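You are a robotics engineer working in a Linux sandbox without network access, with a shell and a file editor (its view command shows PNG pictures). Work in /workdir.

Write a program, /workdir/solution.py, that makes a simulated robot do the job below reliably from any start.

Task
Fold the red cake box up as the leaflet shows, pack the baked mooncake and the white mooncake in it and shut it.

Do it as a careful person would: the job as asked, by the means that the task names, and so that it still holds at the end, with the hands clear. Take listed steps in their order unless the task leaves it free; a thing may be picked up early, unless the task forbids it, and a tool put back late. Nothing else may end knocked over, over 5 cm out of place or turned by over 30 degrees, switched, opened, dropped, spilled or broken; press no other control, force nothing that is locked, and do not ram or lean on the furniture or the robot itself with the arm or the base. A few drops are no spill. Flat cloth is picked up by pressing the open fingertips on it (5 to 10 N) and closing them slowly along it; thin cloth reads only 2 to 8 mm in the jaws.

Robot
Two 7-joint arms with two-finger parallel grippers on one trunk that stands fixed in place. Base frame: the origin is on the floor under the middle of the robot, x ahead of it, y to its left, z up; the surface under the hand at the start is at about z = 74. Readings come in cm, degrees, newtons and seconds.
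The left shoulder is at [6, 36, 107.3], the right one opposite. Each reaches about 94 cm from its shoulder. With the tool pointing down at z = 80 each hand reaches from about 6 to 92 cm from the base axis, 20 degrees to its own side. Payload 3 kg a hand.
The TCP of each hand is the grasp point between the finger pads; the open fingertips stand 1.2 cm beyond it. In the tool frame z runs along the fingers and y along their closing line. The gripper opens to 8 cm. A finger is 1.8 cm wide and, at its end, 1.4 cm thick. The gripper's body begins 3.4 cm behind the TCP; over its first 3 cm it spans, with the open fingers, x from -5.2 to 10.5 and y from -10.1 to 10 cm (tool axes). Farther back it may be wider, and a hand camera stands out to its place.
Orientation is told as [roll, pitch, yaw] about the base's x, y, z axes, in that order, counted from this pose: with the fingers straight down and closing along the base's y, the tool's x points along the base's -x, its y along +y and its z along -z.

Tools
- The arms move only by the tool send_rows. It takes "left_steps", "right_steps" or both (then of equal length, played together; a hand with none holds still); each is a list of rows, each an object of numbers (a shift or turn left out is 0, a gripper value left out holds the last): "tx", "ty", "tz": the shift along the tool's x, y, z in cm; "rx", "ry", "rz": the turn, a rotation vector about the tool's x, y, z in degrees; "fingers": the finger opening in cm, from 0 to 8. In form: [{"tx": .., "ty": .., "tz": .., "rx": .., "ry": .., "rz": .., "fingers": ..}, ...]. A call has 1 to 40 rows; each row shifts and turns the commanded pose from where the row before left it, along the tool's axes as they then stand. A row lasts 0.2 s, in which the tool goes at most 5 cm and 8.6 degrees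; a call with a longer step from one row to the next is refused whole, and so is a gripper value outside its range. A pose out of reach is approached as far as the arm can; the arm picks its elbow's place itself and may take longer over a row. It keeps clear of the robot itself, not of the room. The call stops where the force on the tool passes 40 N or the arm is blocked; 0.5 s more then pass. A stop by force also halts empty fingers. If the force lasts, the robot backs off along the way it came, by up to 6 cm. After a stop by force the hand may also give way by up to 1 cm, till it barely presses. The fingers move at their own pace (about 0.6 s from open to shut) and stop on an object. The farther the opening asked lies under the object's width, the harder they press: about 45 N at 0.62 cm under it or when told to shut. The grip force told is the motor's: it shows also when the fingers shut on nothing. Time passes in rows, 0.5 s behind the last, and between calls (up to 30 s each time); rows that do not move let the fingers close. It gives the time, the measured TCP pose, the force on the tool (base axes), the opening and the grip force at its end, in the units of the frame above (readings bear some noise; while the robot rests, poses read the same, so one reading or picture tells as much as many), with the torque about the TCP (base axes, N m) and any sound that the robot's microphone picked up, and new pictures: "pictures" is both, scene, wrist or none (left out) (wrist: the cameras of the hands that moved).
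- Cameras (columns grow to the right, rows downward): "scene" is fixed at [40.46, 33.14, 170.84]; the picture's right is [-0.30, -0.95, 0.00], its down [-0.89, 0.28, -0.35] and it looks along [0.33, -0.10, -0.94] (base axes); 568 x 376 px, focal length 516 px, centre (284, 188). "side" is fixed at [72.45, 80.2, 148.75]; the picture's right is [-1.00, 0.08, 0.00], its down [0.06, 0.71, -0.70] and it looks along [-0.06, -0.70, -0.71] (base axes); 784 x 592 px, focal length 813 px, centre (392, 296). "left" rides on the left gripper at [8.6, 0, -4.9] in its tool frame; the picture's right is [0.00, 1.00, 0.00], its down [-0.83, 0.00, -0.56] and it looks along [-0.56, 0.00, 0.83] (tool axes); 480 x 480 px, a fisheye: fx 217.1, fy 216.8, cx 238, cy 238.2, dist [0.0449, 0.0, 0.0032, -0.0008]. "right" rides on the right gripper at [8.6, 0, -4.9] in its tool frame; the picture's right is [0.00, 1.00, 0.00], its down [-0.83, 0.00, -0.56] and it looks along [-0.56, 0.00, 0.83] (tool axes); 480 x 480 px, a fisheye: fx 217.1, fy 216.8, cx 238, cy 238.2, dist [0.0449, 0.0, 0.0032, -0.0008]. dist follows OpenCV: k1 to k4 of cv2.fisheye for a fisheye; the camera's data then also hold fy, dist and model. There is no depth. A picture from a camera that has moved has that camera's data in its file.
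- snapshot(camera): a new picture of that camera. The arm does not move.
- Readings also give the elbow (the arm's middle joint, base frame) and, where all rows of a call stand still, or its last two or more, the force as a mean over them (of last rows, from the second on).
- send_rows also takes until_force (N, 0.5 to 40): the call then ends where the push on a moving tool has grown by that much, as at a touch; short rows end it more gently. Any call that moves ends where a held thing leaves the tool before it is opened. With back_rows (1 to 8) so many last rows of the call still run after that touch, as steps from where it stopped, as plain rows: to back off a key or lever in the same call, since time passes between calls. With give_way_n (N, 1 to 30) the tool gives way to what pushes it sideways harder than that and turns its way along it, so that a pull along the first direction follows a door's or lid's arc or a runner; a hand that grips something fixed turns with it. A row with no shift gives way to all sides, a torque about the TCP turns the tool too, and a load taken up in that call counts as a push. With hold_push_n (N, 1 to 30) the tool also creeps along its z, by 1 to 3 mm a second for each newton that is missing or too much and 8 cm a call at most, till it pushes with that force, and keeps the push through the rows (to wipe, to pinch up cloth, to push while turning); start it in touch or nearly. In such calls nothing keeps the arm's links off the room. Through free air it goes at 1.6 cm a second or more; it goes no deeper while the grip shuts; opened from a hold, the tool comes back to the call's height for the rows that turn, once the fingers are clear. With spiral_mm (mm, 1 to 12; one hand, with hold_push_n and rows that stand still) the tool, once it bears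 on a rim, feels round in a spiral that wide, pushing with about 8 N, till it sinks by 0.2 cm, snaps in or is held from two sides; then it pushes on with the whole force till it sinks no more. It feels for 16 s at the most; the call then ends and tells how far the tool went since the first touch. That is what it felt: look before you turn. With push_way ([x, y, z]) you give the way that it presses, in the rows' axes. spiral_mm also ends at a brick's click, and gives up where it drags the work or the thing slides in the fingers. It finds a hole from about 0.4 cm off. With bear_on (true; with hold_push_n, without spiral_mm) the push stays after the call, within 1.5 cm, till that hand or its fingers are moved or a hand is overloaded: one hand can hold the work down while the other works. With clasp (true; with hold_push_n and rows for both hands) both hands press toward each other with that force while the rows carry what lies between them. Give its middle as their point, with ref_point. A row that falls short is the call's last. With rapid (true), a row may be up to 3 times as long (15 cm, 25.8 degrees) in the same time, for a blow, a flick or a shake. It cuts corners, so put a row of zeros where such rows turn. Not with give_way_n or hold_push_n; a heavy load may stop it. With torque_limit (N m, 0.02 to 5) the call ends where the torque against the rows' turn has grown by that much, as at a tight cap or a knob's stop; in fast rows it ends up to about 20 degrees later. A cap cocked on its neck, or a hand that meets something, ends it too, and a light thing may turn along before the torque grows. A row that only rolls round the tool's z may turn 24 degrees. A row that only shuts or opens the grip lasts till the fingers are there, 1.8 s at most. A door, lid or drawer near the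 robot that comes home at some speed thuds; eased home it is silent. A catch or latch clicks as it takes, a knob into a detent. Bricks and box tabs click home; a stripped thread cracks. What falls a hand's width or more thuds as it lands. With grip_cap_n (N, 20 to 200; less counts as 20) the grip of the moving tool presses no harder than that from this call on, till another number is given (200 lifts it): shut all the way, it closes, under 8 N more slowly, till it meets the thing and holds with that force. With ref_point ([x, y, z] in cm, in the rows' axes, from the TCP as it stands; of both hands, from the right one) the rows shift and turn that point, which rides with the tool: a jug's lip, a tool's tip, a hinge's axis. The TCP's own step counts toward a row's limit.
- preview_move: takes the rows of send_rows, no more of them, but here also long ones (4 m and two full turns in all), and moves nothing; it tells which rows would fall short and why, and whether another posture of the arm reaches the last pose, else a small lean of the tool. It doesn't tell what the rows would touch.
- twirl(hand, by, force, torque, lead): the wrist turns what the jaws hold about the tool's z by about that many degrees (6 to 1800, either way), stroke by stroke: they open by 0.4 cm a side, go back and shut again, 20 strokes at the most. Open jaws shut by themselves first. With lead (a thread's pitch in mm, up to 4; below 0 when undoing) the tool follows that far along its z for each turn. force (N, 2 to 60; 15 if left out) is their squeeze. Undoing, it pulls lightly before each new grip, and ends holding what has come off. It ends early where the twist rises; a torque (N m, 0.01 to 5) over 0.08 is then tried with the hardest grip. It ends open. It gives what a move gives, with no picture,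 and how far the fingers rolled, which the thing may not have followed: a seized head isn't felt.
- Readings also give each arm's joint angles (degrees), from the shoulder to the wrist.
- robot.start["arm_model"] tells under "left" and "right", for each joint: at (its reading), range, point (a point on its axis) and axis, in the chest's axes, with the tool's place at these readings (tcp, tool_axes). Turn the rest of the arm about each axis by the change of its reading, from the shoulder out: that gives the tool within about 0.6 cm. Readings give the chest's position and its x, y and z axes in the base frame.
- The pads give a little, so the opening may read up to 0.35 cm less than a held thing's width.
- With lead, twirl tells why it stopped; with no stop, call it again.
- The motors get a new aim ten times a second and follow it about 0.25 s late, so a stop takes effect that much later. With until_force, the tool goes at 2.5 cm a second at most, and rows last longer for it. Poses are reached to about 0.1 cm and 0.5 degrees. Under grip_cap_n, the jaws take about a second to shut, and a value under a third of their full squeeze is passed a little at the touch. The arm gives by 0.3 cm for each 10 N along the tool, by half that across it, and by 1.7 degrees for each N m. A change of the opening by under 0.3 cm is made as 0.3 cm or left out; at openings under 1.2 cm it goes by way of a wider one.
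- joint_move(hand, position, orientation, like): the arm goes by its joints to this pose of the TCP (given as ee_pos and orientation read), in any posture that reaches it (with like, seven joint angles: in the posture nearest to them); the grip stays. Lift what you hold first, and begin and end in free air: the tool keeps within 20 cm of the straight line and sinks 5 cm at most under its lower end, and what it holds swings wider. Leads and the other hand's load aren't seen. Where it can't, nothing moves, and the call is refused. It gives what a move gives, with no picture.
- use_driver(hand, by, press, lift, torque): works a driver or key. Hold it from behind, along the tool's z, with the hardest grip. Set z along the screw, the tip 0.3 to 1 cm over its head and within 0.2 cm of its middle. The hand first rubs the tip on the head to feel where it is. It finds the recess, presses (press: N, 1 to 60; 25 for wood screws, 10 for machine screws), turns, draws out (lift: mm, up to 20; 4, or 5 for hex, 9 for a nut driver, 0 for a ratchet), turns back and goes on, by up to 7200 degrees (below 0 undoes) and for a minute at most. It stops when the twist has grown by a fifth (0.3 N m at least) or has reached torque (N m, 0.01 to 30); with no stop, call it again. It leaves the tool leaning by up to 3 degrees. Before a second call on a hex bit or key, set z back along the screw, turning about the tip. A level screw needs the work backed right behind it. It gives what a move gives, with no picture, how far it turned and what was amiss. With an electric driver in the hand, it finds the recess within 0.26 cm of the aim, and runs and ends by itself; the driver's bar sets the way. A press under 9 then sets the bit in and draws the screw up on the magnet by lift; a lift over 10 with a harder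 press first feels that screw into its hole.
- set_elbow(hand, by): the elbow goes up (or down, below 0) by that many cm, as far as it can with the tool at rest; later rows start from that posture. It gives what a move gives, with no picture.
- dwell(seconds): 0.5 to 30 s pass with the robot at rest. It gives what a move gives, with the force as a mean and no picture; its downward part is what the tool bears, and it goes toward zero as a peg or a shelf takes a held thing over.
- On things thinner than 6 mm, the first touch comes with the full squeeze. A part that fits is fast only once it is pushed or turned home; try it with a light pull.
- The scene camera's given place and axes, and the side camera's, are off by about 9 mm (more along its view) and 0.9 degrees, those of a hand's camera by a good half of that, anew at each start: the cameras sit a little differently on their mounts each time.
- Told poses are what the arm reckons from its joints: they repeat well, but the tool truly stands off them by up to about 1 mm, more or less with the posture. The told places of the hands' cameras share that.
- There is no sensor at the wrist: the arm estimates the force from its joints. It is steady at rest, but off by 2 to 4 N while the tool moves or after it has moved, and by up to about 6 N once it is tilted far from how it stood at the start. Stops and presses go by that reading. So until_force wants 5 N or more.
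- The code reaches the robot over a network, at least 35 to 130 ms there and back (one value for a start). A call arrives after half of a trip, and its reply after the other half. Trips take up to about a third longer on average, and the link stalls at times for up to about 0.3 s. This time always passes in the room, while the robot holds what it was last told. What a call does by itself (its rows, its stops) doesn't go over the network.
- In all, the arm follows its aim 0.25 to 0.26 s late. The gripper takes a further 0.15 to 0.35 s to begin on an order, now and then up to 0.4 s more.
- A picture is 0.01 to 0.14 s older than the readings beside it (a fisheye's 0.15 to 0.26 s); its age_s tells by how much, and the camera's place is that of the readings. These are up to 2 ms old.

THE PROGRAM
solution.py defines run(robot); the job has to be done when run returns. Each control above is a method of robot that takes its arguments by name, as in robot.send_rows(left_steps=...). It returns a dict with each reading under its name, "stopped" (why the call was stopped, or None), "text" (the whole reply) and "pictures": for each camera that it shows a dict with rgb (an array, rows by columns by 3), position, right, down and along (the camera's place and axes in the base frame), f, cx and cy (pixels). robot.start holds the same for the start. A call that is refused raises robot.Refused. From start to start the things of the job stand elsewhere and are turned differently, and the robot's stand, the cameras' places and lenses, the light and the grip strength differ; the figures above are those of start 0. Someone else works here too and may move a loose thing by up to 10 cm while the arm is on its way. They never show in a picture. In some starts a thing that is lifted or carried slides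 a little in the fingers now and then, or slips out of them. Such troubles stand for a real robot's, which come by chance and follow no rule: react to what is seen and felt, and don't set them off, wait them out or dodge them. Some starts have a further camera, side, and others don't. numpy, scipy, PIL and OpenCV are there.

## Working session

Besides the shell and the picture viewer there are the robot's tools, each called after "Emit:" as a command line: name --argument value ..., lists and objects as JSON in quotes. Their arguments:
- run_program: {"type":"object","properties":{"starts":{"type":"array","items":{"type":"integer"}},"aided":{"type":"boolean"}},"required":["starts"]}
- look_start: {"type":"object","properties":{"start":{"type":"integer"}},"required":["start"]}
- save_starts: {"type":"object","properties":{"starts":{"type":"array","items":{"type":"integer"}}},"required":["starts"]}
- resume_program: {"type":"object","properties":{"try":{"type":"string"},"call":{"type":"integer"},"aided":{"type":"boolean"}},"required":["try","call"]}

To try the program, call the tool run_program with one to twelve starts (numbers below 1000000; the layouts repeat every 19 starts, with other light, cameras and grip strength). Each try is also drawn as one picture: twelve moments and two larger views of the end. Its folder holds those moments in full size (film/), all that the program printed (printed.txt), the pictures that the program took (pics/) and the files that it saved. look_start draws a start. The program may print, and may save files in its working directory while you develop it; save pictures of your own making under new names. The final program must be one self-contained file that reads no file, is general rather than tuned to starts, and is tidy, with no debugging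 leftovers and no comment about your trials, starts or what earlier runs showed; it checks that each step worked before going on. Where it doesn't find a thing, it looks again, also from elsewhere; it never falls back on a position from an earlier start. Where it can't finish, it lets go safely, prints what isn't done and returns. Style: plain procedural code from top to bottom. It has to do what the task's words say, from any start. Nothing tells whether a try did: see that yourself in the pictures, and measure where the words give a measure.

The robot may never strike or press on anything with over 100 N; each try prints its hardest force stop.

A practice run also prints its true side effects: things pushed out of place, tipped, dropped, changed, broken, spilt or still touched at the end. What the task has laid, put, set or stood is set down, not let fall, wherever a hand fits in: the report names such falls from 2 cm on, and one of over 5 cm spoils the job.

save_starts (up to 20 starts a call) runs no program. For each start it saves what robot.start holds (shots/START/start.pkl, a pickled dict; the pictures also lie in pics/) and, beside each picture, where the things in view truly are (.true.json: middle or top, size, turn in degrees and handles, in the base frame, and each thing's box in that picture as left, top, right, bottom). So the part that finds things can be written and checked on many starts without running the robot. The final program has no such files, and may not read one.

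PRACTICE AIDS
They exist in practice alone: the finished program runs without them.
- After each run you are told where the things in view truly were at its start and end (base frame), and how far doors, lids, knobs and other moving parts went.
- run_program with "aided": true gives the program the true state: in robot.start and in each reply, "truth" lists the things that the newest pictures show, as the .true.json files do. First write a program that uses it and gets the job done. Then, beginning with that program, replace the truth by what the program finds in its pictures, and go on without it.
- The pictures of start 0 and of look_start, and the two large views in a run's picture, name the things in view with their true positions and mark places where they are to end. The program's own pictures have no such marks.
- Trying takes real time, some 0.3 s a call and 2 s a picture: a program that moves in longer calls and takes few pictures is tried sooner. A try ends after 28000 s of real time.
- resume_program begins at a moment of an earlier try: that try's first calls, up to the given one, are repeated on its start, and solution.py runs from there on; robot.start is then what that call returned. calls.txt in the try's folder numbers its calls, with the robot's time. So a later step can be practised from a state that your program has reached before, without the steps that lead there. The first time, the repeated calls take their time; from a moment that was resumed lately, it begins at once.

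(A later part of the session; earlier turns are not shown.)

```bash
cd /workdir && ls runs/070_start3014 runs/070_start3014/film; for s in 3014 3018; do echo == $s; cat runs/070_start$s/printed.txt; ls runs/070_start$s/pics | tail -6; done; sed -n 724,735p solution.py; sed -n 816,830p solution.py; sed -n 1088,1120p solution.py; sed -n 1300,1312p solution.py
```

```text
runs/070_start3014:
calls.txt
film
film.png
pics
printed.txt
solution.py

runs/070_start3014/film:
00_0s.png
01_38s.png
02_88s.png
03_122s.png
04_164s.png
05_231s.png
06_366s.png
07_509s.png
08_631s.png
09_738s.png
10_915s.png
11_1040s.png
== 3014
The box is folded, packed and shut.
467_right.json
467_right.png
500_left.json
500_left.png
501_right.json
501_right.png
== 3018
The box is folded, packed and shut.
451_right.json
451_right.png
484_left.json
484_left.png
485_right.json
485_right.png
def station(front, inside, spot=0.0, ahead=0.0, inward=20.0):
    """The box with its front that way and its middle that far inside the edge, the part at u = spot handy for both
    arms. The right hand has to get as far as ahead of that part and inward of the edge."""
    for s in np.arange(80, -20, -0.5):
        work = S['edge'] * S['out'] + s * S['along']
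        if (work - 8 * S['out'])[0] < 53 and reach('right', work + ahead * S['along'] - inward * S['out']) < 76:
            goal = placed(work - inside * S['out'] - spot * front, bearing(front))
            if room(goal) > 7.5:
                return goal
    raise Trouble('there is no room to work at the edge of the table')


def bring(front, inside, spot=0.0, slack=0.9, skew=4.0, **limits):
    """Drags or slides the box till it stands at that station."""
    for _ in range(6):
        goal = station(front, inside, spot, **limits)
        off = middle_of(goal) + spot * front - at(spot)
        if abs(off @ S['out']) < slack and abs(off @ S['along']) < 2.5 and axes()[0] @ front > cos(skew):
            return
        if min(S['box'][name] for name in SIDES) > 55:
            slide(goal)
        else:
            drag(goal)
        look()
    raise Trouble('the box does not get to its place')


def hang_lid(slack, skew):
    """Brings the box to where the back wall and the lid overhang the table's edge, turned toward the robot's left."""
    front = rot(Z, np.clip(90 - bearing(S['out']), -25, 25)) @ -S['out']
    bring(front, FLOOR_U + 1.0, slack=slack, skew=skew, inward=24)


def raise_back():
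    """Folds the back ears till they clear the back wall, and swings that wall up by the lid's flap."""
    if lid_rise() >= 24:
        return
    hang_lid(0.6, 4)
    u = axes()[0]

    def arc(back):
        lid = np.clip(back, 0, 12)
        return pusher(lid_point(back, lid, LID), -u, 2.0, back + lid + 50, 48, 0)

    stand_by('left')
    hold('right', at(6.5, 0, WALL + CARD), stance(u, u, 45), 8, 20)
    for side in (1, -1):
        sweep_ear('left', -1, side, stance(-u, -u, 5), 62, 180)
    come_in('left', arc(-2), -3.5 * u, 6)
    go('left', [arc(back) for back in (*sweep(-2, 90, 3.7), 90, *sweep(90, 22, 5))], step=2)
    attempt({'left': [shifted('left', -2 * u), (shifted('left', 4 * Z - 3 * u)[0], stance(-u, -u, 10))]})
    lift(['right'])
    S['box'].update(back=37, lid=2)
    look('back', 'lid')
    if lid_rise() < 24:
        raise Trouble('the back wall has not come up')


# ---------------------------------------------------------------- packing

def tuck():
    """The left hand swings the back wall and the lid over. The right holds the front and then tucks the flap in."""
    hang_lid(1.3, 9)
    u = axes()[0]
    stand_by('left')
    hold('right', at(7.3, 0, 4.62), stance(u, u, 45), 8, 17)
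    first = min(lid_rise(), 55) - 15
    beyond = (model(S['box'])[1] @ u).min() - 4.3 - backer(first, 0, 52, 6)[0] @ u
    come_in('left', backer(first, 0, 52, 6), beyond * u, 6)
    go('left', [backer(back, 3, np.interp(back, [40, 90], [52, 20]), 6) for back in sweep(first, 90, 5)], step=1.2)
    go('left', [backer(90, 18, 12, 6), backer(90, 28, 8, 5.8)], step=0.5)
    S['box'].update(back=88, lid=92, flap=87)
    idle = force('left')[2]
```

View /workdir/runs/070_start3014/film.png

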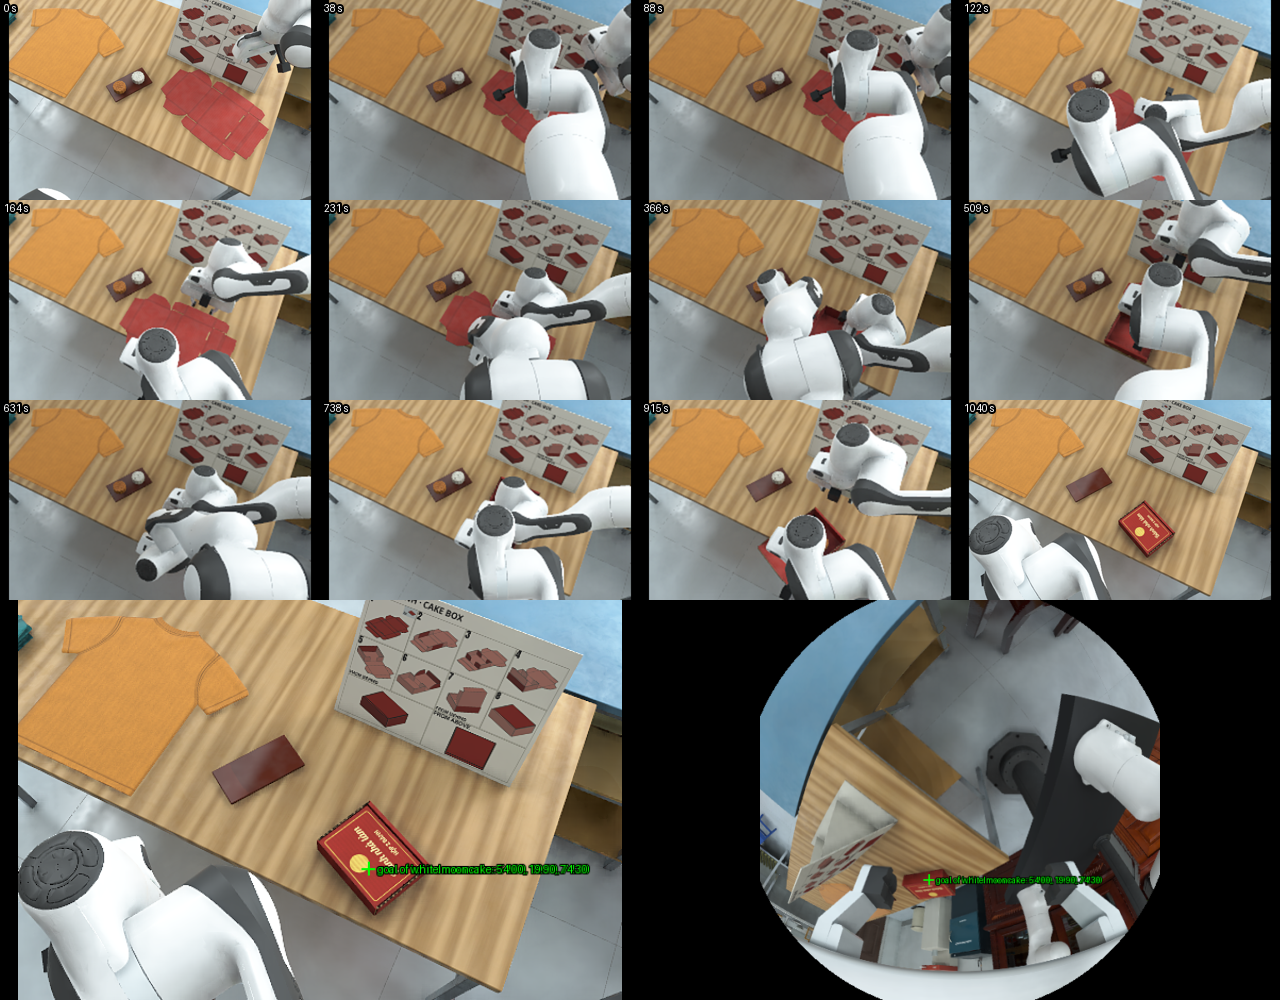

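View /workdir/runs/070_start3018/film.png

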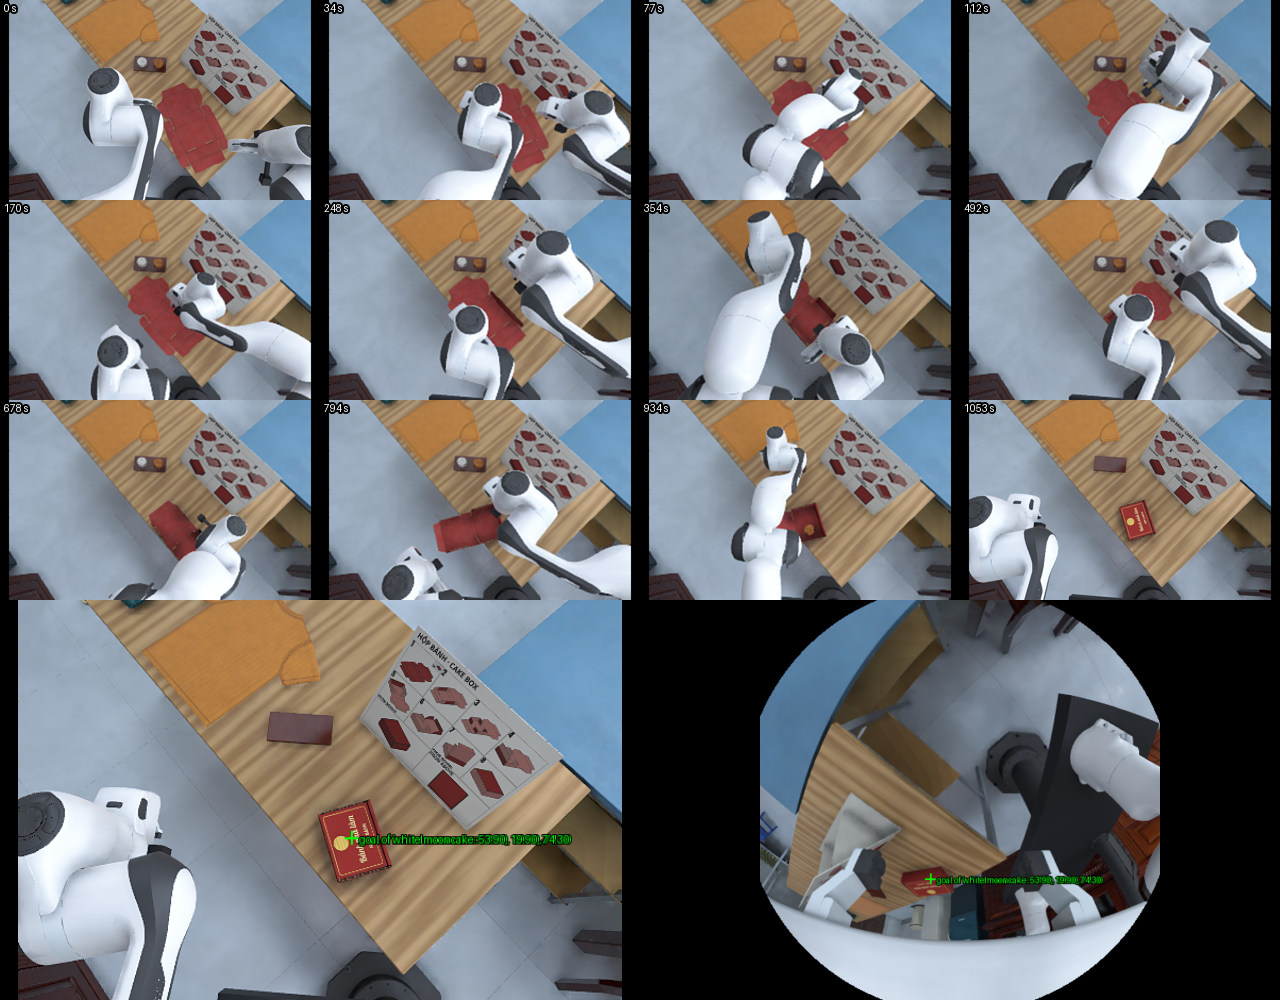

